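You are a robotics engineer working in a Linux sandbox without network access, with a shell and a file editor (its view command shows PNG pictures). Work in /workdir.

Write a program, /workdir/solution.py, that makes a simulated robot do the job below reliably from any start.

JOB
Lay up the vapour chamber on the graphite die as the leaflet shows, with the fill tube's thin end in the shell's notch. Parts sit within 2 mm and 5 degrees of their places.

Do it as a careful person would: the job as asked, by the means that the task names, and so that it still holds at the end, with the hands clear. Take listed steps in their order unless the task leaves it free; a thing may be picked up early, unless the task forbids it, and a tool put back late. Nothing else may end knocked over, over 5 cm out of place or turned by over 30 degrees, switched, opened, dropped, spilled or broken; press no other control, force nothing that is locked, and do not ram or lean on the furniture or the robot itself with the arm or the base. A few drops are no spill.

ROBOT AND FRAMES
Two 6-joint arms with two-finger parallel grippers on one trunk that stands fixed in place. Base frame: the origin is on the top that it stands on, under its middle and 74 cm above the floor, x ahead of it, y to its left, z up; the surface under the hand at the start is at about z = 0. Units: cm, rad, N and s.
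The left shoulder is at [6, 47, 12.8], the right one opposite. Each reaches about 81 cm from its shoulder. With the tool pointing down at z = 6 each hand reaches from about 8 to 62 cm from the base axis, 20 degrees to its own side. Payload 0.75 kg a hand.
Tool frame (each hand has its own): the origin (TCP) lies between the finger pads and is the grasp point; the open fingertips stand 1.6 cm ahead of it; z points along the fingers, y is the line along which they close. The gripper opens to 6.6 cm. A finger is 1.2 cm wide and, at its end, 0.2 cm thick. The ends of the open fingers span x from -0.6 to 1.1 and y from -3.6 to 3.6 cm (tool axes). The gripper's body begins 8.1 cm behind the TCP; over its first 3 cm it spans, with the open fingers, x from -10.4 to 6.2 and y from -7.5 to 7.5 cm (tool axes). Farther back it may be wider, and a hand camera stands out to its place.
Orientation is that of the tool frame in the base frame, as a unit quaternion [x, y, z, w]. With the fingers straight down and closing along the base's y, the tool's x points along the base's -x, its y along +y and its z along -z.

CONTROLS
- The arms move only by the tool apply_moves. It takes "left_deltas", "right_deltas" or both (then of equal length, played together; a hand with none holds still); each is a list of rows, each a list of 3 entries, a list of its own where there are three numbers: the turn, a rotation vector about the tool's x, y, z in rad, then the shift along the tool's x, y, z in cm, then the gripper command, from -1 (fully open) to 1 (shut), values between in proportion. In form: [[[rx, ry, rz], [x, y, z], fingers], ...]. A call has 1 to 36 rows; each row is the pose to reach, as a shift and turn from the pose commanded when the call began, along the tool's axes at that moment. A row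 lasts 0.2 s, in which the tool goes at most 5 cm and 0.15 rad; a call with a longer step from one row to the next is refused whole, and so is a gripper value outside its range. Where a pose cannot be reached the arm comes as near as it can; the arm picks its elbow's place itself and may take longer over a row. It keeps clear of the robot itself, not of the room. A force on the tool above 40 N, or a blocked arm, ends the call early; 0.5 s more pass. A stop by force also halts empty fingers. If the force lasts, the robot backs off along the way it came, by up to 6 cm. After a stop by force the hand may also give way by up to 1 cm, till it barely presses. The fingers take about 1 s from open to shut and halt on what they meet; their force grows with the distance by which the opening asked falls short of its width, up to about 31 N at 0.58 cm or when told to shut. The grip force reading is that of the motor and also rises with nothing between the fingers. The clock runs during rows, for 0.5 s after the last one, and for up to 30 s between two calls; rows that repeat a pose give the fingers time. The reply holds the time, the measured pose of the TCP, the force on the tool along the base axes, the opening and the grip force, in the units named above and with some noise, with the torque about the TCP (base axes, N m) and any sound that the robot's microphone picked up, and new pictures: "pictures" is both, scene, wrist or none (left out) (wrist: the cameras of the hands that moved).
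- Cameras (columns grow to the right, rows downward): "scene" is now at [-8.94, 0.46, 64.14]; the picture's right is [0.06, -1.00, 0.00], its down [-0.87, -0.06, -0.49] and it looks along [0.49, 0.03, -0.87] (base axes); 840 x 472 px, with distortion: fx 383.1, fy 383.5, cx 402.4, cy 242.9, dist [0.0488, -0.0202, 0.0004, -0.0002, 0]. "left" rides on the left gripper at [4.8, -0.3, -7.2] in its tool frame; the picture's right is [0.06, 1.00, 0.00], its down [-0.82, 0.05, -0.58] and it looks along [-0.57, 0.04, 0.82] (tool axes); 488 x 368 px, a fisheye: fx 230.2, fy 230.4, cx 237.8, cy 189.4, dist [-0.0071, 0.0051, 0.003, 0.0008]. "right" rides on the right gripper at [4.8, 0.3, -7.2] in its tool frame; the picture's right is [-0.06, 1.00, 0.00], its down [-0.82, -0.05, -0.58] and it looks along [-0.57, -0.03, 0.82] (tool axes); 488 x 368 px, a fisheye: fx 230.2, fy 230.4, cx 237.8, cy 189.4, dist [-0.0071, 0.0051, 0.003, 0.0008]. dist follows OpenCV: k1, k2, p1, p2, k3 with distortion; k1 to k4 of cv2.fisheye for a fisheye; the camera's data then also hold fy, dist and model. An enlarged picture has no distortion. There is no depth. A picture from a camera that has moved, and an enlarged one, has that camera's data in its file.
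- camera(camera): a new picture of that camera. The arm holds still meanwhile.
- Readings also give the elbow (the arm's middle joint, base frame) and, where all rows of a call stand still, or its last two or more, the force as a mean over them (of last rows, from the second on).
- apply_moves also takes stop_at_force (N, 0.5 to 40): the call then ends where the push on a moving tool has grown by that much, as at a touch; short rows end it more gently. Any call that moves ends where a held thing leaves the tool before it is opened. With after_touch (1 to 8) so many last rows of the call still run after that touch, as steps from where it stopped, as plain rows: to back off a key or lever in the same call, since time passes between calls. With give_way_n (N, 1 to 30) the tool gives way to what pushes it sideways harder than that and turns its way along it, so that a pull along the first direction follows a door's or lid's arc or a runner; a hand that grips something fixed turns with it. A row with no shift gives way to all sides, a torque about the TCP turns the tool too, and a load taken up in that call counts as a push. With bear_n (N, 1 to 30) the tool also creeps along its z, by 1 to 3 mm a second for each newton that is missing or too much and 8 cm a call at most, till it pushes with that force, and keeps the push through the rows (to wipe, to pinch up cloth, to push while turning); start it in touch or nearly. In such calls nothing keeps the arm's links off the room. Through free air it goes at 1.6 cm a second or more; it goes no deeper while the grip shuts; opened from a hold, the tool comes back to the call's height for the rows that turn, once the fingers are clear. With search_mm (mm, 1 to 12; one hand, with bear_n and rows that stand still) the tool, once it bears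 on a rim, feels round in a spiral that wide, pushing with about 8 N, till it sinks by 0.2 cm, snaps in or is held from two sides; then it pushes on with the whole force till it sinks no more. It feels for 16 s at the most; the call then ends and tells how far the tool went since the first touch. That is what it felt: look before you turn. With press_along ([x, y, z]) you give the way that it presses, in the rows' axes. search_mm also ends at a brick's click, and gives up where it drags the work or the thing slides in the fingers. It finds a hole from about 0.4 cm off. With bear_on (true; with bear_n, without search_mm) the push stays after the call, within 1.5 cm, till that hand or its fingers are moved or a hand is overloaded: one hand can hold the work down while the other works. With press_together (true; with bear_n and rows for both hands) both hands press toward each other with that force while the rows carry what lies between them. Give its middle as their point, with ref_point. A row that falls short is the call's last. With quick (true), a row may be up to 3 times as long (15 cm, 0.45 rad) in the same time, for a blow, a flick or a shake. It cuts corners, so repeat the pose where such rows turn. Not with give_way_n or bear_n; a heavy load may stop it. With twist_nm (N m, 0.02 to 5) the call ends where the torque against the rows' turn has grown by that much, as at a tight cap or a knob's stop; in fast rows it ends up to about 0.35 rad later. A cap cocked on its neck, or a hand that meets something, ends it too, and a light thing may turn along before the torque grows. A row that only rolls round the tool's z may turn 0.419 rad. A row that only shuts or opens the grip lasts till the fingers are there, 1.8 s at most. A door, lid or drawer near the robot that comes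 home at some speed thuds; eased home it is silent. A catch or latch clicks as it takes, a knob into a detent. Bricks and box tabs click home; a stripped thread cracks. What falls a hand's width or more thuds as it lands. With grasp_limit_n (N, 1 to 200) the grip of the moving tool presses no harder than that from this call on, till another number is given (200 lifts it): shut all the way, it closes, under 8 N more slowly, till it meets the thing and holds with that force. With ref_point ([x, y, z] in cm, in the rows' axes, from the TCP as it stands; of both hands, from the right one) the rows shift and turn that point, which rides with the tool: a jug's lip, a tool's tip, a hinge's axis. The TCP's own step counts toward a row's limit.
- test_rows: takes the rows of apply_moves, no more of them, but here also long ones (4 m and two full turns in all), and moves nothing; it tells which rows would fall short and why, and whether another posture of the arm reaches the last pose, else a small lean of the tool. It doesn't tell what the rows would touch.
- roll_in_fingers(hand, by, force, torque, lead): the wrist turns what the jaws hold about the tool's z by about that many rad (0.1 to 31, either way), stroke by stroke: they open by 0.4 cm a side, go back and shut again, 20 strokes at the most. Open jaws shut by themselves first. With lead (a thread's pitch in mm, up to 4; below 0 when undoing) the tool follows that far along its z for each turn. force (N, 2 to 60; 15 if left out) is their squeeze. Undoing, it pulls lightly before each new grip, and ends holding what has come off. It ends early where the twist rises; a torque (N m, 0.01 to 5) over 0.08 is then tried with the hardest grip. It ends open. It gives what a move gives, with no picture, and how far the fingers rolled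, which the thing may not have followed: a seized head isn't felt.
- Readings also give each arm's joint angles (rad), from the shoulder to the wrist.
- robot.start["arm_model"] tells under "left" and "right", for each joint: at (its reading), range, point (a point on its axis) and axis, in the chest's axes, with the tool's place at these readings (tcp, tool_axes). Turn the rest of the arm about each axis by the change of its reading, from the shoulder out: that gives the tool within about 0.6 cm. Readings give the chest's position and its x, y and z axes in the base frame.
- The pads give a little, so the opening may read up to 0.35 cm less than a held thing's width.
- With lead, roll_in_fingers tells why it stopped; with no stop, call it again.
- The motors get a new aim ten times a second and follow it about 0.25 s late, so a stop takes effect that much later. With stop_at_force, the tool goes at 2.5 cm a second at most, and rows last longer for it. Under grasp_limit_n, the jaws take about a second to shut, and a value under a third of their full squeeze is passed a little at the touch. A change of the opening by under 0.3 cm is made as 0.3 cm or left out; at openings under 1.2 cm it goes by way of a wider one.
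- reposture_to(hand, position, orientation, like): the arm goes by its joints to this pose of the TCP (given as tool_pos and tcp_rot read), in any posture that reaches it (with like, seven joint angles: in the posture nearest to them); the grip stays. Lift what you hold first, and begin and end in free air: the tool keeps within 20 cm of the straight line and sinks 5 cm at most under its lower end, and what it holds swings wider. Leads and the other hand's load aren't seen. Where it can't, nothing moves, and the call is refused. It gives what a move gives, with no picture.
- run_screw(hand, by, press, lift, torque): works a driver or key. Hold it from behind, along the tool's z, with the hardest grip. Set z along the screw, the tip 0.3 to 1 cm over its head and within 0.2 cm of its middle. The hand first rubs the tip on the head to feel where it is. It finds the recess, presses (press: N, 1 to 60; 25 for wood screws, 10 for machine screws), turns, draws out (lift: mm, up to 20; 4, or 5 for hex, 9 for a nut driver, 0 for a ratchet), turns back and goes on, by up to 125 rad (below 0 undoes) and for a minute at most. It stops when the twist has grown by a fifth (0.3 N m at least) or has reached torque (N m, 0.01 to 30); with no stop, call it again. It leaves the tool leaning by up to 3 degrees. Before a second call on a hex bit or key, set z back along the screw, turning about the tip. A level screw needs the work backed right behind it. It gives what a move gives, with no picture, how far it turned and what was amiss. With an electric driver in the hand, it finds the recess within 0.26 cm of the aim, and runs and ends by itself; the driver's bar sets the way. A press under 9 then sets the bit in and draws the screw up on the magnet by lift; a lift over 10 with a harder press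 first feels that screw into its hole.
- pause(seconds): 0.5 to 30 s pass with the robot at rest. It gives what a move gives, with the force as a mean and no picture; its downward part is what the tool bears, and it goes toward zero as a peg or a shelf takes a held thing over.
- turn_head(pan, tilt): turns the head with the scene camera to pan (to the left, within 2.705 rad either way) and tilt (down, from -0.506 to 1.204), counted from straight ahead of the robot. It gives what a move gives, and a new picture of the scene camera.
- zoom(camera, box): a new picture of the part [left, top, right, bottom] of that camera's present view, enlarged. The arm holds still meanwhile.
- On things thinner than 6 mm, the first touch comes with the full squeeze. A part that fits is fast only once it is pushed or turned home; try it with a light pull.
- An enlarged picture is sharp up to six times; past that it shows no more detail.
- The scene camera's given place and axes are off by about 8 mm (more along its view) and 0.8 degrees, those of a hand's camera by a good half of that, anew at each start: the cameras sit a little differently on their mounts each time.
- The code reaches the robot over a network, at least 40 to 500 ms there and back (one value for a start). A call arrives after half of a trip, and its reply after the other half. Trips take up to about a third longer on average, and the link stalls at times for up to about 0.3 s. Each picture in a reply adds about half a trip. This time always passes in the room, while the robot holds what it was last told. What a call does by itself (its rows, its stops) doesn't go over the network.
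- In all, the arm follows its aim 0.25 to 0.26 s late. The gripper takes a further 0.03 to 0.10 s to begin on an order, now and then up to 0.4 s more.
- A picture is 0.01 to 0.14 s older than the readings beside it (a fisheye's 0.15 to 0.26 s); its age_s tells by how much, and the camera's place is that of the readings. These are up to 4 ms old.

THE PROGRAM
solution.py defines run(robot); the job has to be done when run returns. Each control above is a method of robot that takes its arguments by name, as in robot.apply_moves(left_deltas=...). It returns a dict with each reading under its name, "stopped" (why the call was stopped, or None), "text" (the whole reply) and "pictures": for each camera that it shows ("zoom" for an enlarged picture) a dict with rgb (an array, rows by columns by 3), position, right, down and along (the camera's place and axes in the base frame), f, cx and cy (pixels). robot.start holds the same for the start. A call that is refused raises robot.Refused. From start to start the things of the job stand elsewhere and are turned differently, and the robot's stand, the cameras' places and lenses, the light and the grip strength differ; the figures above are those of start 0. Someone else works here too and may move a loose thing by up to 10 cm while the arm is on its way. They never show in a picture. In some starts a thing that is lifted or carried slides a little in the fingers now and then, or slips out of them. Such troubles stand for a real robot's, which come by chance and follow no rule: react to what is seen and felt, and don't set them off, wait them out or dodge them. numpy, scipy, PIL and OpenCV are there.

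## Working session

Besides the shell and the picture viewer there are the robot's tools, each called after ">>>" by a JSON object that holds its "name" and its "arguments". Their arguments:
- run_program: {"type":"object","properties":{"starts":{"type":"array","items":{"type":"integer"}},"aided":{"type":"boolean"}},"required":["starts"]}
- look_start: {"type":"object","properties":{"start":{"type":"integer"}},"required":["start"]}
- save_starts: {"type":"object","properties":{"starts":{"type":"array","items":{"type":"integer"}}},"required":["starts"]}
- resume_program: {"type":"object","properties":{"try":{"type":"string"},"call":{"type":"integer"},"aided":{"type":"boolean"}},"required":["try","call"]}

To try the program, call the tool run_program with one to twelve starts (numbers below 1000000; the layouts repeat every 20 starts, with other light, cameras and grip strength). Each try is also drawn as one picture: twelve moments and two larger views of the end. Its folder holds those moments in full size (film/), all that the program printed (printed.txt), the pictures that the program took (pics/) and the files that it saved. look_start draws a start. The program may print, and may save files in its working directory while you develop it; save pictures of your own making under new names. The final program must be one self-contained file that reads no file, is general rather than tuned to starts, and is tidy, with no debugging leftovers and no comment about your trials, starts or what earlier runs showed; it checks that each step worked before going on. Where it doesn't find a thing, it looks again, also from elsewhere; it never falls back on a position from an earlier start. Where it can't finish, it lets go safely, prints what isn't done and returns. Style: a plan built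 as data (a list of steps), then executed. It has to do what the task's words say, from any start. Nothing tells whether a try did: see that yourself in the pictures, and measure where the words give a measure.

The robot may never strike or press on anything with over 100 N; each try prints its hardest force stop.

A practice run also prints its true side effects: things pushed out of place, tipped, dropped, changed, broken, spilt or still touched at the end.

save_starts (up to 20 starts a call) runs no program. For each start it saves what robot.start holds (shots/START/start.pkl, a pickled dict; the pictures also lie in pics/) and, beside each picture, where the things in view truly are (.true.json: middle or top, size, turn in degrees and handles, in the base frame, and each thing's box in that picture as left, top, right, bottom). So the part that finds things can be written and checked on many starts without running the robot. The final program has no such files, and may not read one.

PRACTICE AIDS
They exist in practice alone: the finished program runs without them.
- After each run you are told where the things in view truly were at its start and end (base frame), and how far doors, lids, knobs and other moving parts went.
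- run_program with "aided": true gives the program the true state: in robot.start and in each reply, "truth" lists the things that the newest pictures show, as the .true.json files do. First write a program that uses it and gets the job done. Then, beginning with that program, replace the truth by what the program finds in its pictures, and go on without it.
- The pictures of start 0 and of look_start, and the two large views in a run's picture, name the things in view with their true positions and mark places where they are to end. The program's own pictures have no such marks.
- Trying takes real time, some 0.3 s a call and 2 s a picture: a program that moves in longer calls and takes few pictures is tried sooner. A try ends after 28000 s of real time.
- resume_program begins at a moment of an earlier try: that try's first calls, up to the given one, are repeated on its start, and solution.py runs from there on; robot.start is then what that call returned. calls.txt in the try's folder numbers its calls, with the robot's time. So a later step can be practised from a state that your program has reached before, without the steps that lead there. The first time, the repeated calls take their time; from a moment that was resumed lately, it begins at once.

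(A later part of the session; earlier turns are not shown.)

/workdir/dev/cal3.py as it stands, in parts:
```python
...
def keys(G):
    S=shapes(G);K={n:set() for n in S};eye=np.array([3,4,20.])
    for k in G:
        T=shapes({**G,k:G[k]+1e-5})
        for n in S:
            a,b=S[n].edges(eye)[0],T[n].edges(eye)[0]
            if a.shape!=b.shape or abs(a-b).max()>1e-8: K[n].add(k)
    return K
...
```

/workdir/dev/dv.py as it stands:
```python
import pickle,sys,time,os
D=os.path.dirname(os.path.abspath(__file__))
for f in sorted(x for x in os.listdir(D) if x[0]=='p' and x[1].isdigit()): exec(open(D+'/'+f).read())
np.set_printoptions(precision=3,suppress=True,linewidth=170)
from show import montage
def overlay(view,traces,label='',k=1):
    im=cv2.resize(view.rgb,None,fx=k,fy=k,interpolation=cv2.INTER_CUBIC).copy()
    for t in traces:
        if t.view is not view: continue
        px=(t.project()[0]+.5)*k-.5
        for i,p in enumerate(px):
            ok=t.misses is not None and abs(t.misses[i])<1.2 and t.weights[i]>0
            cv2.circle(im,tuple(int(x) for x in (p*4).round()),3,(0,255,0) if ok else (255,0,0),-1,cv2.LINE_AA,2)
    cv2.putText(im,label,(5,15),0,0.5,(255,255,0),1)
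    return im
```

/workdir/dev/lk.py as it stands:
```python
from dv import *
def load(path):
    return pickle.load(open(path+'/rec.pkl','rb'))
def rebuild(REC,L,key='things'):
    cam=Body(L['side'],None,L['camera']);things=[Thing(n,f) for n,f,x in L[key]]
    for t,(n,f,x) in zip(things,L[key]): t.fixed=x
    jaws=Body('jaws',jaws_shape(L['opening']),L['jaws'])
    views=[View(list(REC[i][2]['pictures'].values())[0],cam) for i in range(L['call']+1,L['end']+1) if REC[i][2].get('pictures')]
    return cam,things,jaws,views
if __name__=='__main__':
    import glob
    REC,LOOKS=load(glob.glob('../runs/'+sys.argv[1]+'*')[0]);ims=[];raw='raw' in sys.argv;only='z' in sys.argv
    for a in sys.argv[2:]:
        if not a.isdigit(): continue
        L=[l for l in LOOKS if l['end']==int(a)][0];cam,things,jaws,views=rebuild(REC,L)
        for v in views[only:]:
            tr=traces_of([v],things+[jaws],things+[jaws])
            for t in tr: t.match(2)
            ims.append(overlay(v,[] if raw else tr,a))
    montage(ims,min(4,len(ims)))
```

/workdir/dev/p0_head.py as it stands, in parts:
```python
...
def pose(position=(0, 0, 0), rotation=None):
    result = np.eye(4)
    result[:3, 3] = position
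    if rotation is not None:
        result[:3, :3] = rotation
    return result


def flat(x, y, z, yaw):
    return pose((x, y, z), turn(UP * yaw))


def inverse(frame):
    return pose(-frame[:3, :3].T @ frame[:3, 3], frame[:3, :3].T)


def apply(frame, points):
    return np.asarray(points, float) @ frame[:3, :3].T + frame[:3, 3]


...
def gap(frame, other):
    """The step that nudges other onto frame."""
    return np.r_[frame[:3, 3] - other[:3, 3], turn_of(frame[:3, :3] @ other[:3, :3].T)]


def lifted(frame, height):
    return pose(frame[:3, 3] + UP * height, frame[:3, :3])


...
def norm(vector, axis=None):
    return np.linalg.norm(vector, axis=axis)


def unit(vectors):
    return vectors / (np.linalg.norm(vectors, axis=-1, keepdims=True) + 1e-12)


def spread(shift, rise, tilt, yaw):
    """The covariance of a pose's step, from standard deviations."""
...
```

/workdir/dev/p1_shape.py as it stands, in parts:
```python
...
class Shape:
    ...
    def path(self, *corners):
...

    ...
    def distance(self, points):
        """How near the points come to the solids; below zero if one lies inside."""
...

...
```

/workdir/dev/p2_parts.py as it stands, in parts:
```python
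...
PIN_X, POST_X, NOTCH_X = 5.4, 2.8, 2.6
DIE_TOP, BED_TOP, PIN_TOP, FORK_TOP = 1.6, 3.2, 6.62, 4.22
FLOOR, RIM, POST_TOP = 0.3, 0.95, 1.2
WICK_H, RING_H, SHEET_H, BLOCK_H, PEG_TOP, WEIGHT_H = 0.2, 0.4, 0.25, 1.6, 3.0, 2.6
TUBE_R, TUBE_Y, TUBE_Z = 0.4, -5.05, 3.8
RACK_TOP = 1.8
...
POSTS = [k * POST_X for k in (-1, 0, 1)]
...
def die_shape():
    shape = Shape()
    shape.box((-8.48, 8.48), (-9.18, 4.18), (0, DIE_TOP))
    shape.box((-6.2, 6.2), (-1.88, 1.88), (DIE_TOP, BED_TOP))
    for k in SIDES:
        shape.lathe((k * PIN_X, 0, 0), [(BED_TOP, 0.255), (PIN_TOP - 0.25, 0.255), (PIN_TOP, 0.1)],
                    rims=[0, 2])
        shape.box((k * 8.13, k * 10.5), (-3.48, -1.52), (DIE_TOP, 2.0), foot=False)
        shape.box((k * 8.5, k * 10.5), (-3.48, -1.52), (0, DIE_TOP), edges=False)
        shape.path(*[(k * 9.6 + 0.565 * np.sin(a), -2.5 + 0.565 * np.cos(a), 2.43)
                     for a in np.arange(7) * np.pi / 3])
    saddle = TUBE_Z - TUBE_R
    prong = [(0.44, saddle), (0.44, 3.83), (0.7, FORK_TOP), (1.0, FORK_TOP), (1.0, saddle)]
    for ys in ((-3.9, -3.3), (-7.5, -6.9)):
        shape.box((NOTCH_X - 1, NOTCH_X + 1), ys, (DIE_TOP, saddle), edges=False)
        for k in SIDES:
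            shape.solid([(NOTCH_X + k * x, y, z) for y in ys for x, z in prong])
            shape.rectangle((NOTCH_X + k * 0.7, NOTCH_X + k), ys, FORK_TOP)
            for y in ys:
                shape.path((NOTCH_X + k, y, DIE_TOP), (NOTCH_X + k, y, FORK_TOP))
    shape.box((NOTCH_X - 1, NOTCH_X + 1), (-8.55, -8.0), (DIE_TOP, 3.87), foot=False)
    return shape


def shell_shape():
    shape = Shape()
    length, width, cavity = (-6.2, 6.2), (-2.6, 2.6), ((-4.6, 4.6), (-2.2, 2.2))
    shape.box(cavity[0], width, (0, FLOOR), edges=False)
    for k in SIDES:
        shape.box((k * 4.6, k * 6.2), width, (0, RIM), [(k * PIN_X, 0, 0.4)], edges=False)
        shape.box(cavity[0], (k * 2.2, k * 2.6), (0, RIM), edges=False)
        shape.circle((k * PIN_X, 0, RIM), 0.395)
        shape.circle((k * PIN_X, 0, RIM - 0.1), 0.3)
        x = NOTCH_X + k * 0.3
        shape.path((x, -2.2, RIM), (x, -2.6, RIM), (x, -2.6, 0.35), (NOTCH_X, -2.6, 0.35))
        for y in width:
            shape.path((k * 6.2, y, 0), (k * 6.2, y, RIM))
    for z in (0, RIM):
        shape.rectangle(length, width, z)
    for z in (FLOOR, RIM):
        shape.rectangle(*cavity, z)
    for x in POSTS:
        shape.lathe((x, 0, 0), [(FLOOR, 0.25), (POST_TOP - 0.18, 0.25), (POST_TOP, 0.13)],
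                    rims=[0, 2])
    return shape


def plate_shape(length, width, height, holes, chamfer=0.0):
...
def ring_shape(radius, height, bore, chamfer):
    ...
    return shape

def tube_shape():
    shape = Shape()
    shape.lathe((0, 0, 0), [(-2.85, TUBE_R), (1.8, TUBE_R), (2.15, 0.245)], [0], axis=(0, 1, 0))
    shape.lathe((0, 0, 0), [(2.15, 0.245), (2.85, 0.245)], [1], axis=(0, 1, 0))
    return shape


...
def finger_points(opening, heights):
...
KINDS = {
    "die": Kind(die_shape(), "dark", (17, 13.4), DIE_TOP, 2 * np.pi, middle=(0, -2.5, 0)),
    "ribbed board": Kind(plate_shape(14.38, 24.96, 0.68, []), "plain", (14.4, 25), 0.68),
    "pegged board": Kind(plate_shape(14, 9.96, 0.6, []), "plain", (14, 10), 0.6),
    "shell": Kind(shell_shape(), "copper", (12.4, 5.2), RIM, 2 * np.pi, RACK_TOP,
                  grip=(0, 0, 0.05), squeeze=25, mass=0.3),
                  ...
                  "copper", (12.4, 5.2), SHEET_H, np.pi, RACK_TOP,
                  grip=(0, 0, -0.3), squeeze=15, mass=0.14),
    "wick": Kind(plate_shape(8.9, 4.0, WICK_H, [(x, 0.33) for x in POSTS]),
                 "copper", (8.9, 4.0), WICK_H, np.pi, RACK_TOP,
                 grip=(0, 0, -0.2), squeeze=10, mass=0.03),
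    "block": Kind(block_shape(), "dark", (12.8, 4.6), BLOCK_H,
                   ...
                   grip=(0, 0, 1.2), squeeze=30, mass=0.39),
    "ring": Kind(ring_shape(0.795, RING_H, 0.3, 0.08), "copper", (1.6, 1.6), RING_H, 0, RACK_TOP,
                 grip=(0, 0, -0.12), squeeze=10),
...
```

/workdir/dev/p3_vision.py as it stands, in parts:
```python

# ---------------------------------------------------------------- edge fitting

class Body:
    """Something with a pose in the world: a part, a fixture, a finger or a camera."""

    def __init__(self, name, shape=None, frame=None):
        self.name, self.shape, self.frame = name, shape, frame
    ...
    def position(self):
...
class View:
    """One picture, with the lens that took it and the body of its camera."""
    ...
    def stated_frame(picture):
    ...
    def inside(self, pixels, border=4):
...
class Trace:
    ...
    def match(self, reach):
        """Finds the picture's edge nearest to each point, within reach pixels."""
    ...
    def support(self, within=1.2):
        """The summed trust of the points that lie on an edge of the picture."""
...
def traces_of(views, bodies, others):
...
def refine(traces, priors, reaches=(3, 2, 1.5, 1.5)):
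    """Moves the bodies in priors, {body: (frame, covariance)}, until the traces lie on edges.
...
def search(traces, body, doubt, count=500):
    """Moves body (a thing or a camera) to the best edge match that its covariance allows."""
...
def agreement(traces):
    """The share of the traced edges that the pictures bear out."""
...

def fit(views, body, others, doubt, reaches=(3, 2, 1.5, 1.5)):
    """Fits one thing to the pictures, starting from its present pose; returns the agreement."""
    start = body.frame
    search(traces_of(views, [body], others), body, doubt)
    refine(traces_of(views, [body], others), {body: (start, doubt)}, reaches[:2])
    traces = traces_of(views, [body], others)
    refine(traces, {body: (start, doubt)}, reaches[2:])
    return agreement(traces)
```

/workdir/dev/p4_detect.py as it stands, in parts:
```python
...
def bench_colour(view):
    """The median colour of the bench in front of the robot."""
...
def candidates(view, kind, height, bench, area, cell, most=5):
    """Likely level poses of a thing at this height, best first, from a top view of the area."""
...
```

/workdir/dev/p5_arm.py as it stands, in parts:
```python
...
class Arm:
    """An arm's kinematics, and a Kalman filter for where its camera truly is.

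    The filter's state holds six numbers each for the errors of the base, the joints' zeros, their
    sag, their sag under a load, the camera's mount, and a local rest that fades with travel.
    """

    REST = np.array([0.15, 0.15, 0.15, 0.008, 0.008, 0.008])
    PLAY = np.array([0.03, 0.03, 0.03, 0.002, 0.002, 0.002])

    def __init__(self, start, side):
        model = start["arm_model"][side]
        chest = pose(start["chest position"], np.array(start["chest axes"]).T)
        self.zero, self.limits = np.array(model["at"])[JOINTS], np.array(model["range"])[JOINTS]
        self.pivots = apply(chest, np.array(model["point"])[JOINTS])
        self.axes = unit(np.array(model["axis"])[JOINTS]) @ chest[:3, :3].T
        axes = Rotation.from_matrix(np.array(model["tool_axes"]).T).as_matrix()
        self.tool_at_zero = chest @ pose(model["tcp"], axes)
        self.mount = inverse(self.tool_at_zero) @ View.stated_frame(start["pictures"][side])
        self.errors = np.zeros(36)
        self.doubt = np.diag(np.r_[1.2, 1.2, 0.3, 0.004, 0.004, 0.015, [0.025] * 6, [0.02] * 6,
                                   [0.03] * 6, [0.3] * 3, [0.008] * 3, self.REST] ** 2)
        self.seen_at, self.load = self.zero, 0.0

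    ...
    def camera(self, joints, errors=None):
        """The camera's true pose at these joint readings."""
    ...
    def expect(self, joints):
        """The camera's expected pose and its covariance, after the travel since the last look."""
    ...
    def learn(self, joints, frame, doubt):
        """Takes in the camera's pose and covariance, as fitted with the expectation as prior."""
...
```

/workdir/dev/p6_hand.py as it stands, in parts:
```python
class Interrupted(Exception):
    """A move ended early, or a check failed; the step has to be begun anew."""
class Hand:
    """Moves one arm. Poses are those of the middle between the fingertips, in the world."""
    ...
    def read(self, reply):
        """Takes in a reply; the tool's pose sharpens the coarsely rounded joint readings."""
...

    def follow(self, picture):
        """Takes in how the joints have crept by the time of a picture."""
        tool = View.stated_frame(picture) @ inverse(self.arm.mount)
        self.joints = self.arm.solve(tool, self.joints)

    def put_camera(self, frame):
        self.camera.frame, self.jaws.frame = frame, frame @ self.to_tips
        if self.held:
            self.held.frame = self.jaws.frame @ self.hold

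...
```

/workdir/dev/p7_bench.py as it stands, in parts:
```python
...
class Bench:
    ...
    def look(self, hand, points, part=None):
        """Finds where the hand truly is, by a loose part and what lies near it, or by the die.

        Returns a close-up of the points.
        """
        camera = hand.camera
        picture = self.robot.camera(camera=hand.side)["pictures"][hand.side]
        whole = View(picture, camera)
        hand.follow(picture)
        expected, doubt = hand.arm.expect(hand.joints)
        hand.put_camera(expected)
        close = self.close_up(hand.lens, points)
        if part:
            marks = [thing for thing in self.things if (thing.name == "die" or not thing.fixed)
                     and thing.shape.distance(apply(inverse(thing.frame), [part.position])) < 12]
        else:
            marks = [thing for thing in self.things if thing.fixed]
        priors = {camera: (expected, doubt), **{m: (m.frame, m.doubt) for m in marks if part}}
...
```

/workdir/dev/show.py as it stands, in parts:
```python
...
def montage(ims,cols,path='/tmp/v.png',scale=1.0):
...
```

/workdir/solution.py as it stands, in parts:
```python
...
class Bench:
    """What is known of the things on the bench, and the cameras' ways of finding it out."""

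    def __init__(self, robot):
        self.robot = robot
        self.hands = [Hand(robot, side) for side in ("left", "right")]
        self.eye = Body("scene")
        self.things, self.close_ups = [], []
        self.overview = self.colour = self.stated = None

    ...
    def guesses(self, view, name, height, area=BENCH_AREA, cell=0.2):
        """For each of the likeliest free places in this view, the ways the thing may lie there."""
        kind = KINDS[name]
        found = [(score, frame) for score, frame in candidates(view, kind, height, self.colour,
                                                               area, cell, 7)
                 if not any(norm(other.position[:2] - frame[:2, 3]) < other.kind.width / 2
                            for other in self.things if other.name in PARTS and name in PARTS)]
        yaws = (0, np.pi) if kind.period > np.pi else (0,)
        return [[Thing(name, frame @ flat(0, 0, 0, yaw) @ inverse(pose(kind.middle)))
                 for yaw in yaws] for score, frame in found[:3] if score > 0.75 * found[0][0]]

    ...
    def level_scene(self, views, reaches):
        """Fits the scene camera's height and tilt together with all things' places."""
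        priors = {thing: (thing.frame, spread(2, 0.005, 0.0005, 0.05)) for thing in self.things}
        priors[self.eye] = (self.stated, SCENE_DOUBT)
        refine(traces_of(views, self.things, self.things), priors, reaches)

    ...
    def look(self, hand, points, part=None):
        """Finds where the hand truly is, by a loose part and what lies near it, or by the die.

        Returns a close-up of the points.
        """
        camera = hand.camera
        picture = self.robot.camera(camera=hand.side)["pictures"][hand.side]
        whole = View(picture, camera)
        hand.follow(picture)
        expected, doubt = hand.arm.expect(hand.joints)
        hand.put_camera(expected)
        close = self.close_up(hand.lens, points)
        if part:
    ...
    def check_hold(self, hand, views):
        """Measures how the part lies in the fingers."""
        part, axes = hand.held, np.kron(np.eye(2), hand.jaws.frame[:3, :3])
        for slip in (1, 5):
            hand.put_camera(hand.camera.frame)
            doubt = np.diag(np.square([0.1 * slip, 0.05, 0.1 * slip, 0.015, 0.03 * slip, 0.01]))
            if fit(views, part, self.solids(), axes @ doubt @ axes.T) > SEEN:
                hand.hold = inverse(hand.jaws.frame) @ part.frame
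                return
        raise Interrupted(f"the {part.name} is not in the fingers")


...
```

View /tmp/v.png

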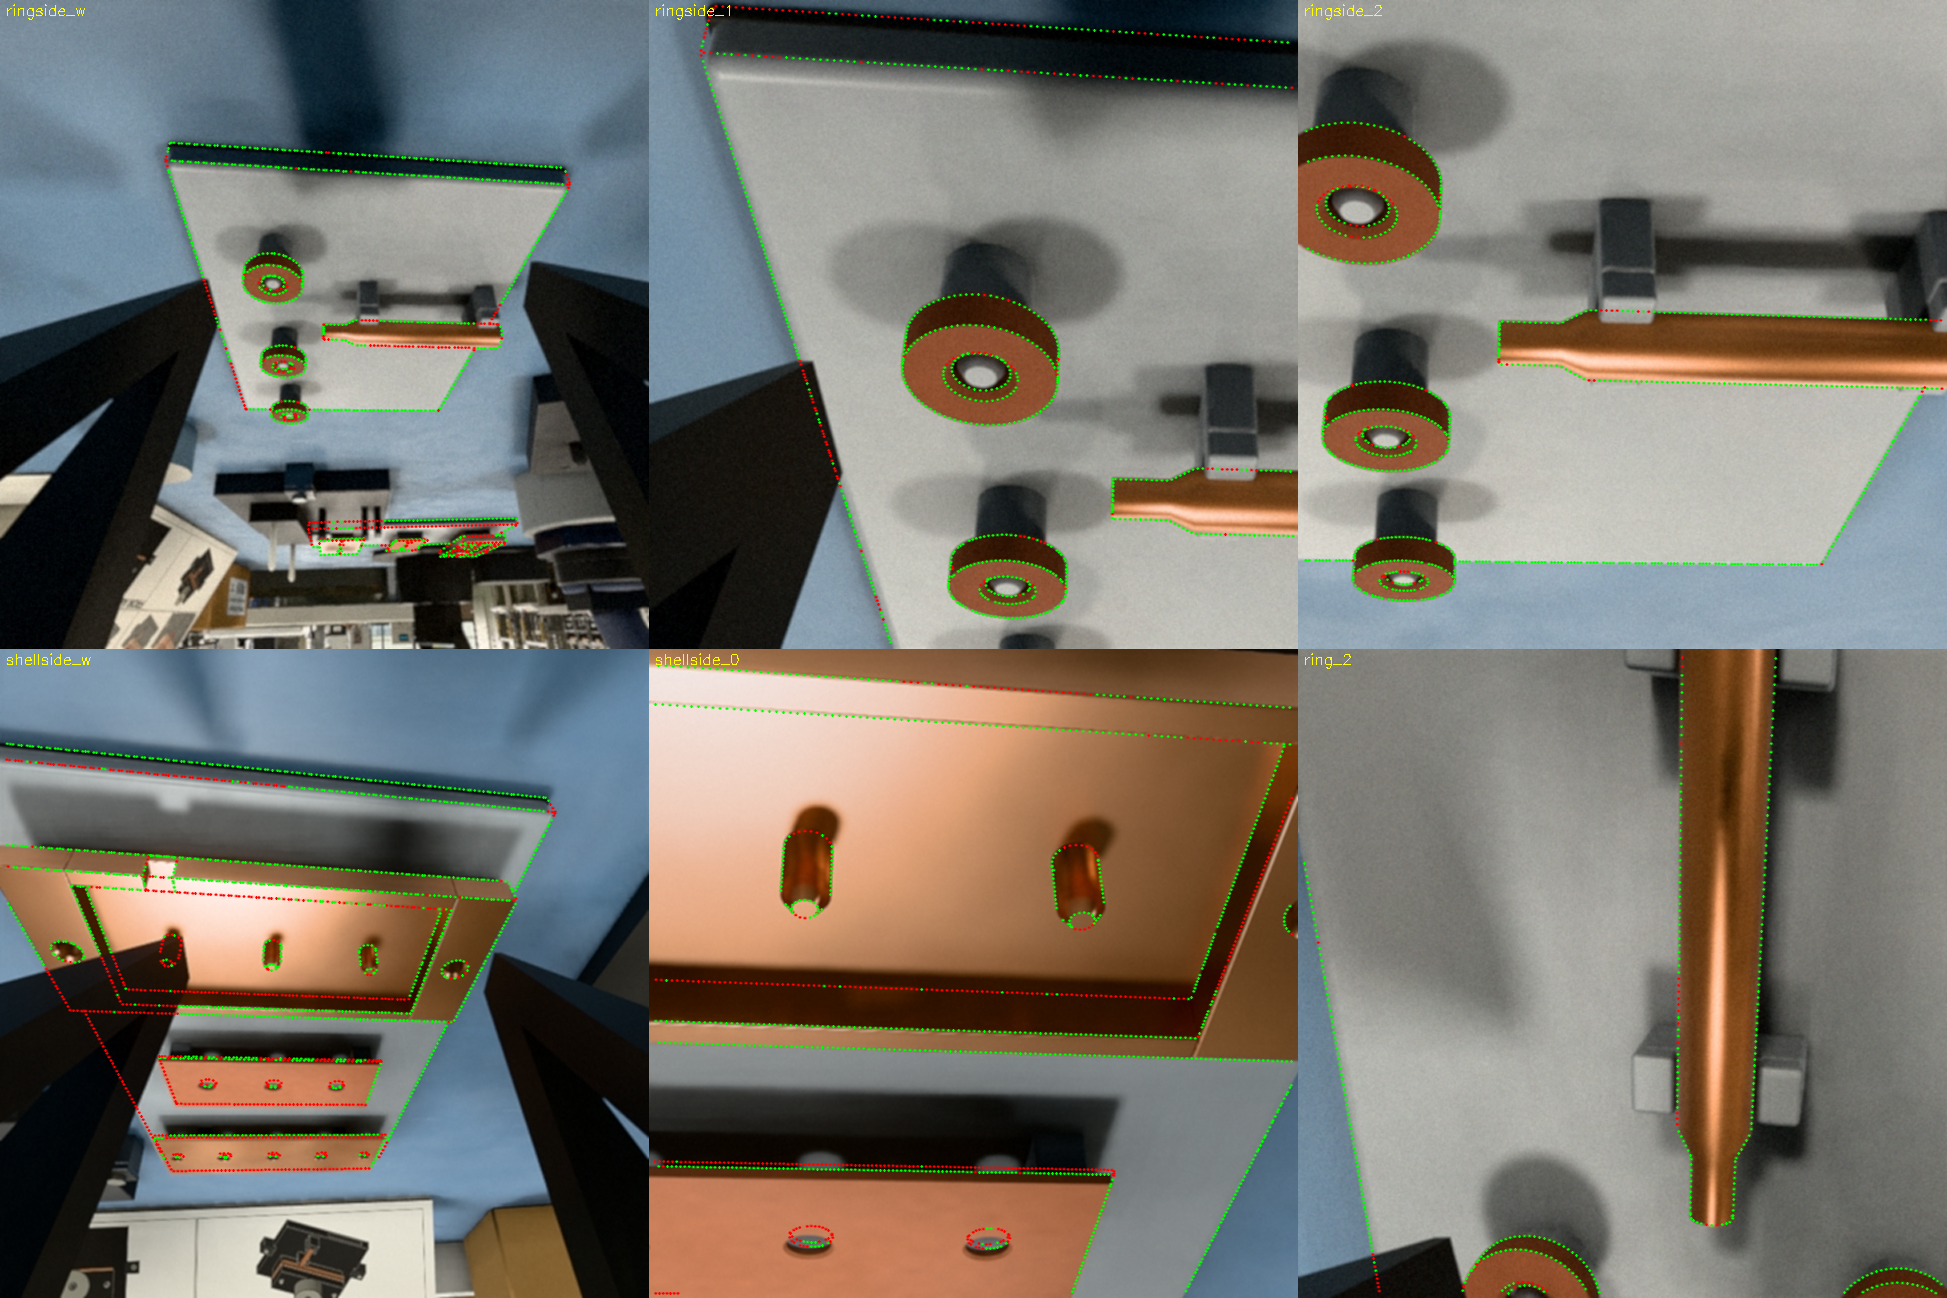

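```bash
cd /workdir/dev; export OMP_NUM_THREADS=1 OPENBLAS_NUM_THREADS=1; mkdir -p old; cp p[0-9]_*.py dbg.py old/; python - <<'E'
import re
s=open('p2_parts.py').read()
s=s.replace("DIE_TOP, BED_TOP, PIN_TOP, FORK_TOP = 1.6, 3.2, 6.62, 4.22","DIE_TOP, BED_TOP, PIN_TOP, FORK_TOP = 1.75, 3.4, 6.84, 4.32")
s=s.replace("FLOOR, RIM, POST_TOP = 0.3, 0.95, 1.2","FLOOR, RIM, POST_TOP = 0.2, 0.8, 1.05")
s=s.replace("TUBE_R, TUBE_Y, TUBE_Z = 0.4, -5.05, 3.8","TUBE_R, TUBE_Y, TUBE_Z = 0.4, -5.03, 3.92")
s=s.replace("(DIE_TOP, 2.0), foot=False)","(DIE_TOP, 2.17), foot=False)").replace("np.cos(a), 2.43)","np.cos(a), 2.61)")
s=s.replace("(0.44, 3.83), (0.7, FORK_TOP)","(0.44, 4.03), (0.69, FORK_TOP)").replace("k * 0.7, NOTCH_X + k)","k * 0.69, NOTCH_X + k)")
s=s.replace("(-8.55, -8.0), (DIE_TOP, 3.87)","(-8.59, -8.0), (DIE_TOP, 4.08)")
s=s.replace("""        x = NOTCH_X + k * 0.3
        shape.path((x, -2.2, RIM), (x, -2.6, RIM), (x, -2.6, 0.35), (NOTCH_X, -2.6, 0.35))""","""        x = NOTCH_X + k * 0.325
        shape.path((x, -2.2, RIM), (x, -2.6, RIM), (x, -2.6, FLOOR), (NOTCH_X, -2.6, FLOOR))""")
s=s.replace("RIM - 0.1), 0.3)","RIM - 0.1), 0.29)")
s=s.replace('plate_shape(14.38, 24.96, 0.68, []), "plain", (14.4, 25), 0.68)','plate_shape(14.38, 24.96, 0.72, []), "plain", (14.4, 25), 0.72)')
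s=s.replace('plate_shape(14, 9.96, 0.6, []), "plain", (14, 10), 0.6)','plate_shape(14, 9.96, 0.68, []), "plain", (14, 10), 0.68)')
s=s.replace("[(x, 0.33) for x in POSTS]","[(x, 0.335) for x in POSTS]")
s=s.replace("(1.8, TUBE_R), (2.15, 0.245)], [0]","(1.85, TUBE_R), (2.15, 0.243)], [0]").replace("[(2.15, 0.245), (2.85, 0.245)]","[(2.15, 0.243), (2.85, 0.243)]")
open('p2_parts.py','w').write(s)
s=open('p6_hand.py').read()
a=s.index("    def follow(");b=s.index("    def put_camera")
s=s[:a]+s[b:]
open('p6_hand.py','w').write(s)
s=open('p7_bench.py').read()
s=s.replace("""        picture = self.robot.camera(camera=hand.side)["pictures"][hand.side]
        whole = View(picture, camera)
        hand.follow(picture)
""","""        whole = View(self.robot.camera(camera=hand.side)["pictures"][hand.side], camera)
""")
open('p7_bench.py','w').write(s)
E
cat > q3.py <<'E'
from lk import *
import glob
ims=[]
for r,e in (('012_start0',131),('012_start5',140),('012_start5',191),('012_start5',96)):
    REC,LOOKS=load(glob.glob('../runs/'+r+'*')[0]);L=[l for l in LOOKS if l['end']==e][0];cam,things,jaws,views=rebuild(REC,L)
    die=things[0];cam.frame=lifted(cam.frame,.15);jaws.frame=lifted(jaws.frame,.15)
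    near=[t for t in things if norm(t.position[:2]-die.position[:2])<6]
    for t in near:
        t.frame[2,3]={'die':0,'shell':3.4,'wick':3.6,'ring':3.8}[t.name]
    marks=[t for t in near if t.fixed];c0=cam.frame;d=spread(.15,.15,.01,.01)
    search(traces_of(views[:1],marks,near+[jaws]),cam,d);refine(traces_of(views,marks,near+[jaws]),{cam:(c0,d)})
    for t in near:
      for v in views:
        tr=traces_of([v],[t],near+[jaws]);[x.match(2) for x in tr];print(r,e,t.name,t.fixed,round(agreement(tr),2),end=' | ')
      print()
    part=[t for t in near if not t.fixed][0];f0=part.frame
    print('   fit',fit(views[1:],part,near+[jaws],spread(.1,.2,.03,.02)),gap(part.frame,f0))
    tr=traces_of(views,near,near+[jaws]);[x.match(2) for x in tr]
    ims+=[overlay(v,tr,str(e)) for v in views]
    g=np.sqrt((cv2.Sobel(views[1].tone,cv2.CV_32F,1,0,scale=1/8)**2).mean(2));print('   noise',np.percentile(g,[25,50,75,90]))
montage(ims,4)
E
python q3.py
```

```text
012_start0 131 die True 0.63 | 012_start0 131 die True 0.09 | 
012_start0 131 shell True 0.57 | 012_start0 131 shell True 0.29 | 
012_start0 131 wick True 0.65 | 012_start0 131 wick True 0.19 | 
012_start0 131 ring False 0.59 | 012_start0 131 ring False 0.2 | 
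   fit 0.5453542723117294 [-0.024 -0.052  0.158 -0.     0.003 -0.   ]
   noise [0.026 0.045 0.076 0.128]
012_start5 140 die True 0.6 | 012_start5 140 die True 0.62 | 
012_start5 140 shell True 0.46 | 012_start5 140 shell True 0.5 | 
012_start5 140 wick True 0.33 | 012_start5 140 wick True 0.34 | 
012_start5 140 ring False 0.43 | 012_start5 140 ring False 0.12 | 
   fit 0.4863710560844142 [ 0.055 -0.002  0.162 -0.002 -0.003 -0.   ]
   noise [0.017 0.03  0.051 0.082]
012_start5 191 die True 0.62 | 012_start5 191 die True 0.0 | 
012_start5 191 shell True 0.6 | 012_start5 191 shell True 0.16 | 
012_start5 191 wick True 0.25 | 012_start5 191 wick True 0.07 | 
012_start5 191 ring True 0.59 | 012_start5 191 ring True 0.19 | 
012_start5 191 ring False 0.2 | 012_start5 191 ring False 0.09 | 
   fit 0.14350349755475117 [ 0.008 -0.045  0.031  0.005 -0.004  0.   ]
   noise [0.016 0.028 0.049 0.094]
012_start5 96 die True 0.64 | 012_start5 96 die True 0.7 | 
012_start5 96 shell True 0.59 | 012_start5 96 shell True 0.66 | 
012_start5 96 wick False 0.5 | 012_start5 96 wick False 0.45 | 
   fit 0.7671469874209471 [-0.042  0.001 -0.077 -0.011 -0.012 -0.001]
   noise [0.023 0.042 0.085 0.232]
```

View /tmp/v.png

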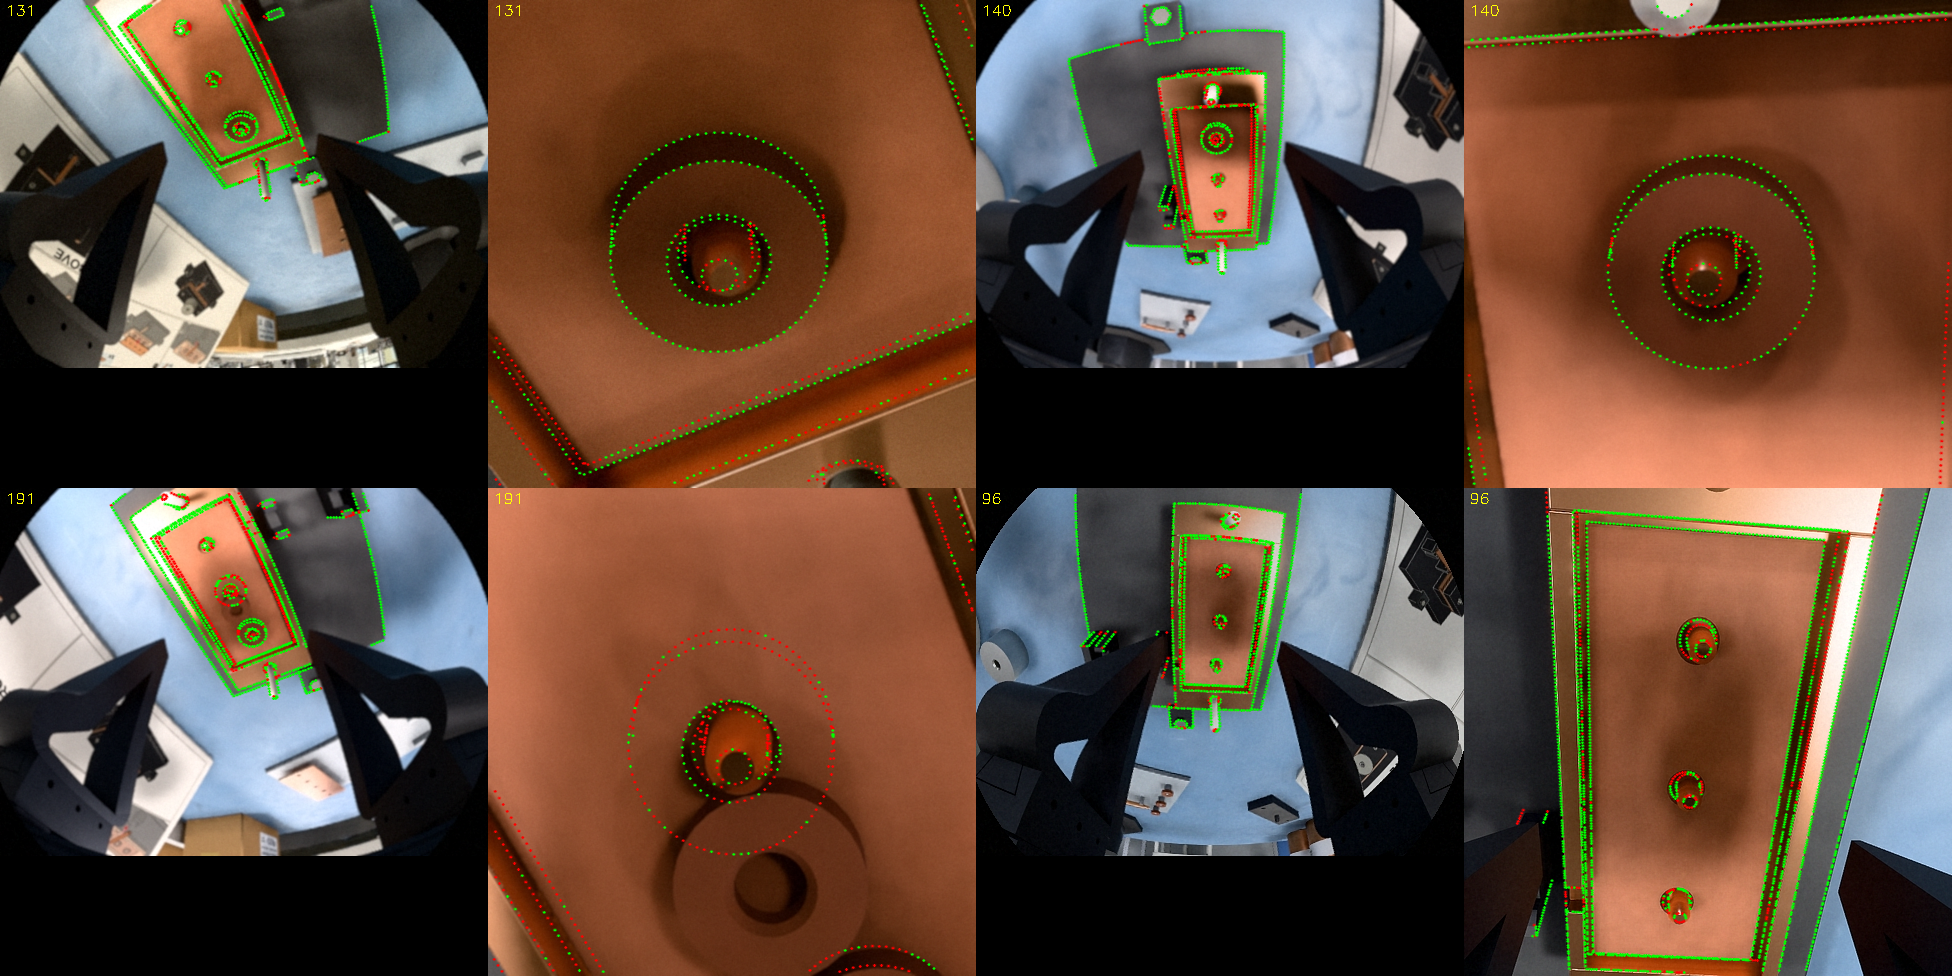

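```bash
cd /workdir/dev; export OMP_NUM_THREADS=1 OPENBLAS_NUM_THREADS=1; cat t2.py; python - <<'E'
s=open('p2_parts.py').read()
s=s.replace("TUBE_R, TUBE_Y, TUBE_Z = 0.4, -5.03, 3.92","TUBE_R, TUBE_Y, TUBE_Z = 0.4, -5.01, 3.92")
s=s.replace("grip=(0, 0, -0.3), squeeze=15","grip=(0, 0, -0.14), squeeze=15").replace("grip=(0, 0, -0.2), squeeze=10, mass=0.03","grip=(0, 0, -0.12), squeeze=10, mass=0.03")
s=s.replace("ring_shape(0.795,","ring_shape(0.798,")
open('p2_parts.py','w').write(s)

s=open('p3_vision.py').read()
a=s.index("def fit(")
s=s[:a]+'''def evidence(views, body, others):
    """How much better the pictures are explained with the body than without; below zero if worse."""
    def merit(bodies):
        traces = traces_of(views, bodies, bodies)
        for trace in traces:
            trace.match(2)
        return sum(trace.support() - SEEN * len(trace.points) for trace in traces)

    others = [other for other in others if other is not body]
    count = sum(len(trace.points) for trace in traces_of(views, [body], others))
    return (merit(others + [body]) - merit(others)) / count if count > 20 else -1.0


'''+s[a:]
s=s.replace('''# ---------------------------------------------------------------- edge fitting

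''','''# ---------------------------------------------------------------- edge fitting

SEEN = 0.3      # the share of a thing's edges that a picture has to bear out


''')
open('p3_vision.py','w').write(s)

s=open('p5_arm.py').read()
s=s.replace('''        self.errors = np.zeros(36)
        self.doubt = np.diag(np.r_[1.2, 1.2, 0.3, 0.004, 0.004, 0.015, [0.025] * 6, [0.02] * 6,
                                   [0.03] * 6, [0.3] * 3, [0.008] * 3, self.REST] ** 2)
''','''        self.errors, self.doubt = np.zeros(36), self.UNTRIED
''')
s=s.replace('''    PLAY = np.array([0.03, 0.03, 0.03, 0.002, 0.002, 0.002])
''','''    PLAY = np.array([0.03, 0.03, 0.03, 0.002, 0.002, 0.002])
    UNTRIED = np.diag(np.r_[1.2, 1.2, 0.3, 0.004, 0.004, 0.015, [0.025] * 6, [0.02] * 6,
                            [0.03] * 6, [0.3] * 3, [0.008] * 3, REST] ** 2)
''')
open('p5_arm.py','w').write(s)
E
cat > p7_bench.py <<'E'


# ---------------------------------------------------------------- the bench

BOARDS = ["ribbed board", "pegged board"]
PARTS = ["shell", "sheet", "wick", "block", "weight", "ring", "ring", "ring", "tube"]
INVENTORY = ["die"] + BOARDS + PARTS
BENCH_AREA = ((-12, 68), (-58, 58))
SCENE_DOUBT = spread(0.8, 1.2, 0.015, 0.01)


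class Thing(Body):
    """A thing on the bench. A fixed one has its final place; a stray one may lie anyhow."""

    def __init__(self, name, frame, stray=False):
        super().__init__(name, KINDS[name].shape, frame)
        self.kind, self.fixed, self.stray = KINDS[name], name == "die", stray

    @property
    def doubt(self):
        return spread(0.3, 0.4, 0.06, 0.03) if self.stray else spread(0.15, 0.01, 0.001, 0.015)

    def extent(self):
        return apply(self.frame, self.shape.corners())

    def area(self, margin=0.0):
        corners = self.extent()[:, :2]
        return np.c_[corners.min(axis=0) - margin, corners.max(axis=0) + margin]


class Bench:
    """What is known of the things on the bench, and the cameras' ways of finding it out."""

    def __init__(self, robot):
        self.robot = robot
        self.hands = [Hand(robot, side) for side in ("left", "right")]
        self.things, self.close_ups, self.touched = [], [], False
        picture = robot.start["pictures"]["scene"]
        self.stated = View.stated_frame(picture)
        self.eye = Body("scene", frame=self.stated)
        self.overview = View(picture, self.eye)
        self.colour = bench_colour(self.overview)

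    def named(self, name):
        return [thing for thing in self.things if thing.name == name]

    def missing(self, name):
        return len(self.named(name)) < INVENTORY.count(name)

    def solids(self):
        return self.things + [hand.jaws for hand in self.hands]

    def picture(self, camera):
        self.close_ups = []
        return View(self.robot.camera(camera=camera.name)["pictures"][camera.name], camera)

    def close_up(self, whole, points, margin=6):
        """An enlarged part of a whole picture that holds these points."""
        size = np.array([whole.width, whole.height])
        pixels = whole.pixels(points).clip(0, size)
        middle = (pixels.min(axis=0) + pixels.max(axis=0)) / 2
        half = np.maximum(middle - pixels.min(axis=0) + margin, size / 14)
        for view in self.close_ups:
            if (view.focal[0] > 0.3 * whole.focal[0] * (size / half).min()
                    and view.inside(view.pixels(points), 15).all()):
                return view
        middle = middle.clip(size / 14, size * 13 / 14)
        box = np.r_[(middle - half).clip(0), np.minimum(middle + half, size)]
        reply = self.robot.zoom(camera=whole.camera.name, box=box.round(1).tolist())
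        self.close_ups.append(View(reply["pictures"]["zoom"], whole.camera))
        return self.close_ups[-1]

    def guesses(self, view, name, height, area=BENCH_AREA, cell=0.2):
        """For each of the likeliest free places in this view, the ways the thing may lie there."""
        kind, stray = KINDS[name], self.touched and name in PARTS
        taken = [thing for thing in self.things if name in PARTS and thing.name in PARTS
                 and (thing.name == name or not thing.fixed)]
        found = [(score, frame) for score, frame in candidates(view, kind, height, self.colour,
                                                               area, cell, 8)
                 if all(norm(thing.position[:2] - frame[:2, 3]) > thing.kind.width / 2
                        for thing in taken)]
        yaws = (0, np.pi) if kind.period > np.pi else (0,)
        return [[Thing(name, frame @ flat(0, 0, 0, yaw) @ inverse(pose(kind.middle)), stray)
                 for yaw in yaws] for score, frame in found[:3] if score > 0.7 * found[0][0]]

    def settle(self, view, thing):
        """Fits a guess to a picture and returns the evidence for it."""
        doubt = spread(0.3, 0.01, 0.001, 0.03)
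        if thing.stray:
            ray = np.r_[unit(thing.position - view.camera.position), 0, 0, 0]
            doubt = spread(0.3, 0.1, 0.12, 0.05) + np.outer(1.5 * ray, 1.5 * ray)
        fit([view], thing, self.solids(), doubt)
        return evidence([view], thing, self.solids())

    def find(self, name, whole, area=BENCH_AREA, height=None):
        """Looks for one more thing of this name within an area; tells whether it is there."""
        height = KINDS[name].rest if height is None else height
        view, cell = whole, 0.2
        if area is not BENCH_AREA:
            view, cell = self.close_up(whole, [(x, y, height) for x, y in product(*area)]), 0.07
        fits = [(self.settle(self.close_up(whole, things[0].extent()), thing), thing)
                for things in self.guesses(view, name, height, area, cell) for thing in things]
        score, thing = max(fits, key=lambda pair: pair[0], default=(0, None))
        if score > 0:
            self.things.append(thing)
        return score > 0

    def level_scene(self, views, reaches):
        """Fits the scene camera's height and tilt together with all things' places."""
        priors = {thing: (thing.frame, spread(2, 0.005, 0.0005, 0.05)) for thing in self.things}
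        priors[self.eye] = (self.stated, SCENE_DOUBT)
        refine(traces_of(views, self.things, self.things), priors, reaches)

    def survey(self):
        """With the scene camera: checks the known places, and looks for whatever is missing."""
        whole = self.overview = self.picture(self.eye)
        afresh = not self.things
        for name in ["die"] + BOARDS if afresh else []:
            self.things.append(max(self.guesses(whole, name, 0)[0],
                                   key=partial(self.settle, whole)))
        if afresh:
            self.level_scene([whole], (4, 3, 3, 2, 2))
        self.things = [thing for thing in self.things if (thing.fixed and not afresh) or SEEN
                       < fit([self.close_up(whole, thing.extent())], thing, self.things, thing.doubt)]
        if afresh:
            self.level_scene(self.close_ups, (4, 3, 2, 2))
        for name in INVENTORY:
            small = KINDS[name].width < 2
            for area in [board.area() for board in self.named("pegged board") if small] + [BENCH_AREA]:
                if self.missing(name) and self.find(name, whole, area):
                    break

    def calibrate(self, hand):
        """Measures where the fingertips are in the hand's camera; tells whether it saw them."""
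        jaws, self.close_ups = hand.jaws, []
        view = self.close_up(hand.lens, apply(jaws.frame, finger_points(hand.opening, [0, 1])), 12)
        seen = fit([view], jaws, [], spread(0.4, 0.4, 0.008, 0.008), (5, 3, 2, 1.5)) > SEEN
        if seen:
            hand.to_tips = inverse(hand.camera.frame) @ jaws.frame
        return seen

    def look(self, hand, points, part=None):
        """Finds where the hand truly is, by a loose part and what lies near it, or by the die.

        Returns a close-up of the points.
        """
        camera, whole = hand.camera, self.picture(hand.camera)
        expected, doubt = hand.arm.expect(hand.joints)
        hand.put_camera(expected)
        close = self.close_up(whole, points)
        if part:
            marks = [thing for thing in self.things
                     if thing.shape.distance(apply(inverse(thing.frame), [part.position])) < 12]
        else:
            marks = [thing for thing in self.things if thing.fixed]
        priors = {camera: (expected, doubt), **{m: (m.frame, m.doubt) for m in marks if not m.fixed}}

        def traces(*views, of=marks):
            hand.put_camera(camera.frame)
            return traces_of(views, of, self.solids())

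        search(traces(whole), camera, 2 * doubt)
        refine(traces(whole), priors)
        if part:
            search(traces(close, of=[part]), part, part.doubt + spread(0, 0.12, 0.008, 0))
        else:
            search(traces(close), camera, spread(0.05, 0.05, 0.003, 0.003))
        if hand.held:
            self.check_hold(hand, [close])
        final = traces(whole, close)
        found = refine(final, priors)[:6, :6]
        seen = agreement([trace for trace in final if trace.body is part] if part else final) > SEEN
        for mark in priors.keys() - ({camera, part} if seen else set()):
            mark.frame = priors[mark][0]
        hand.put_camera(camera.frame)
        if not seen:
            raise Interrupted(f"the {part.name if part else 'die'} is not where it was")
        hand.arm.learn(hand.joints, camera.frame, found)
        if hand.held:
            self.check_hold(hand, [close])
        return close

    def check_hold(self, hand, views):
        """Measures how the part lies in the fingers."""
        part, axes = hand.held, np.kron(np.eye(2), hand.jaws.frame[:3, :3])
        for slip in (1, 5):
            hand.put_camera(hand.camera.frame)
            doubt = np.diag(np.square([0.1 * slip, 0.05, 0.1 * slip, 0.015, 0.03 * slip, 0.01]))
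            if fit(views, part, self.solids(), axes @ doubt @ axes.T) > SEEN:
                hand.hold = inverse(hand.jaws.frame) @ part.frame
                return
        raise Interrupted(f"the {part.name} does not lie in the fingers as it should")
E
sed -i '/hand.arm.learn(hand.joints, camera.frame, found)/{n;N;d}' p7_bench.py; sed -n '/def look/,/def check_hold/p' p7_bench.py | tail -14
```

```text
from dv import *
L=pickle.load(open('lay.pkl','rb'))
class R: pass
SE={'shell':(0,0,3.2),'wick':(0,0,3.5),'ring':(2.8,0,3.7),'tube':(2.6,-5.05,3.8),'sheet':(0,0,4.15),'block':(0,0,4.4),'weight':(0,0,6)}
for s in range(int(sys.argv[1]),int(sys.argv[2])):
    r=R();r.start=pickle.load(open(f'../shots/{s}/start.pkl','rb'));b=Bench(r);b.eye.frame=L[s]['eye'];b.overview=View(r.start['pictures']['scene'],b.eye);b.colour=bench_colour(b.overview)
    b.things=[Thing('die',L[s]['die'])]+[Thing(n,f) for n,f in L[s]['things']];o=[];t0=time.time()
    for n in SE:
        p=b.named(n)[0];seat=L[s]['die']@pose(SE[n])
        try:
            g=choose_grasp(b,p,seat);A=p.frame@g.at_pick@g.tips;B=seat@g.at_seat@g.tips
            o.append('%s %s %.1f %d/%d'%(n[:4],g.hand.side[0],g.cost,np.degrees(np.arccos(-A[2,2].clip(-1,1))),np.degrees(np.arccos(-B[2,2].clip(-1,1)))))
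        except Interrupted as e: o.append(n+' NONE')
        p.frame=seat
    print(s,' | '.join(o),'%.0fs'%(time.time()-t0),flush=True)
        if hand.held:
            self.check_hold(hand, [close])
        final = traces(whole, close)
        found = refine(final, priors)[:6, :6]
        seen = agreement([trace for trace in final if trace.body is part] if part else final) > SEEN
        for mark in priors.keys() - ({camera, part} if seen else set()):
            mark.frame = priors[mark][0]
        hand.put_camera(camera.frame)
        if not seen:
            raise Interrupted(f"the {part.name if part else 'die'} is not where it was")
        hand.arm.learn(hand.joints, camera.frame, found)
        return close

    def check_hold(self, hand, views):
```

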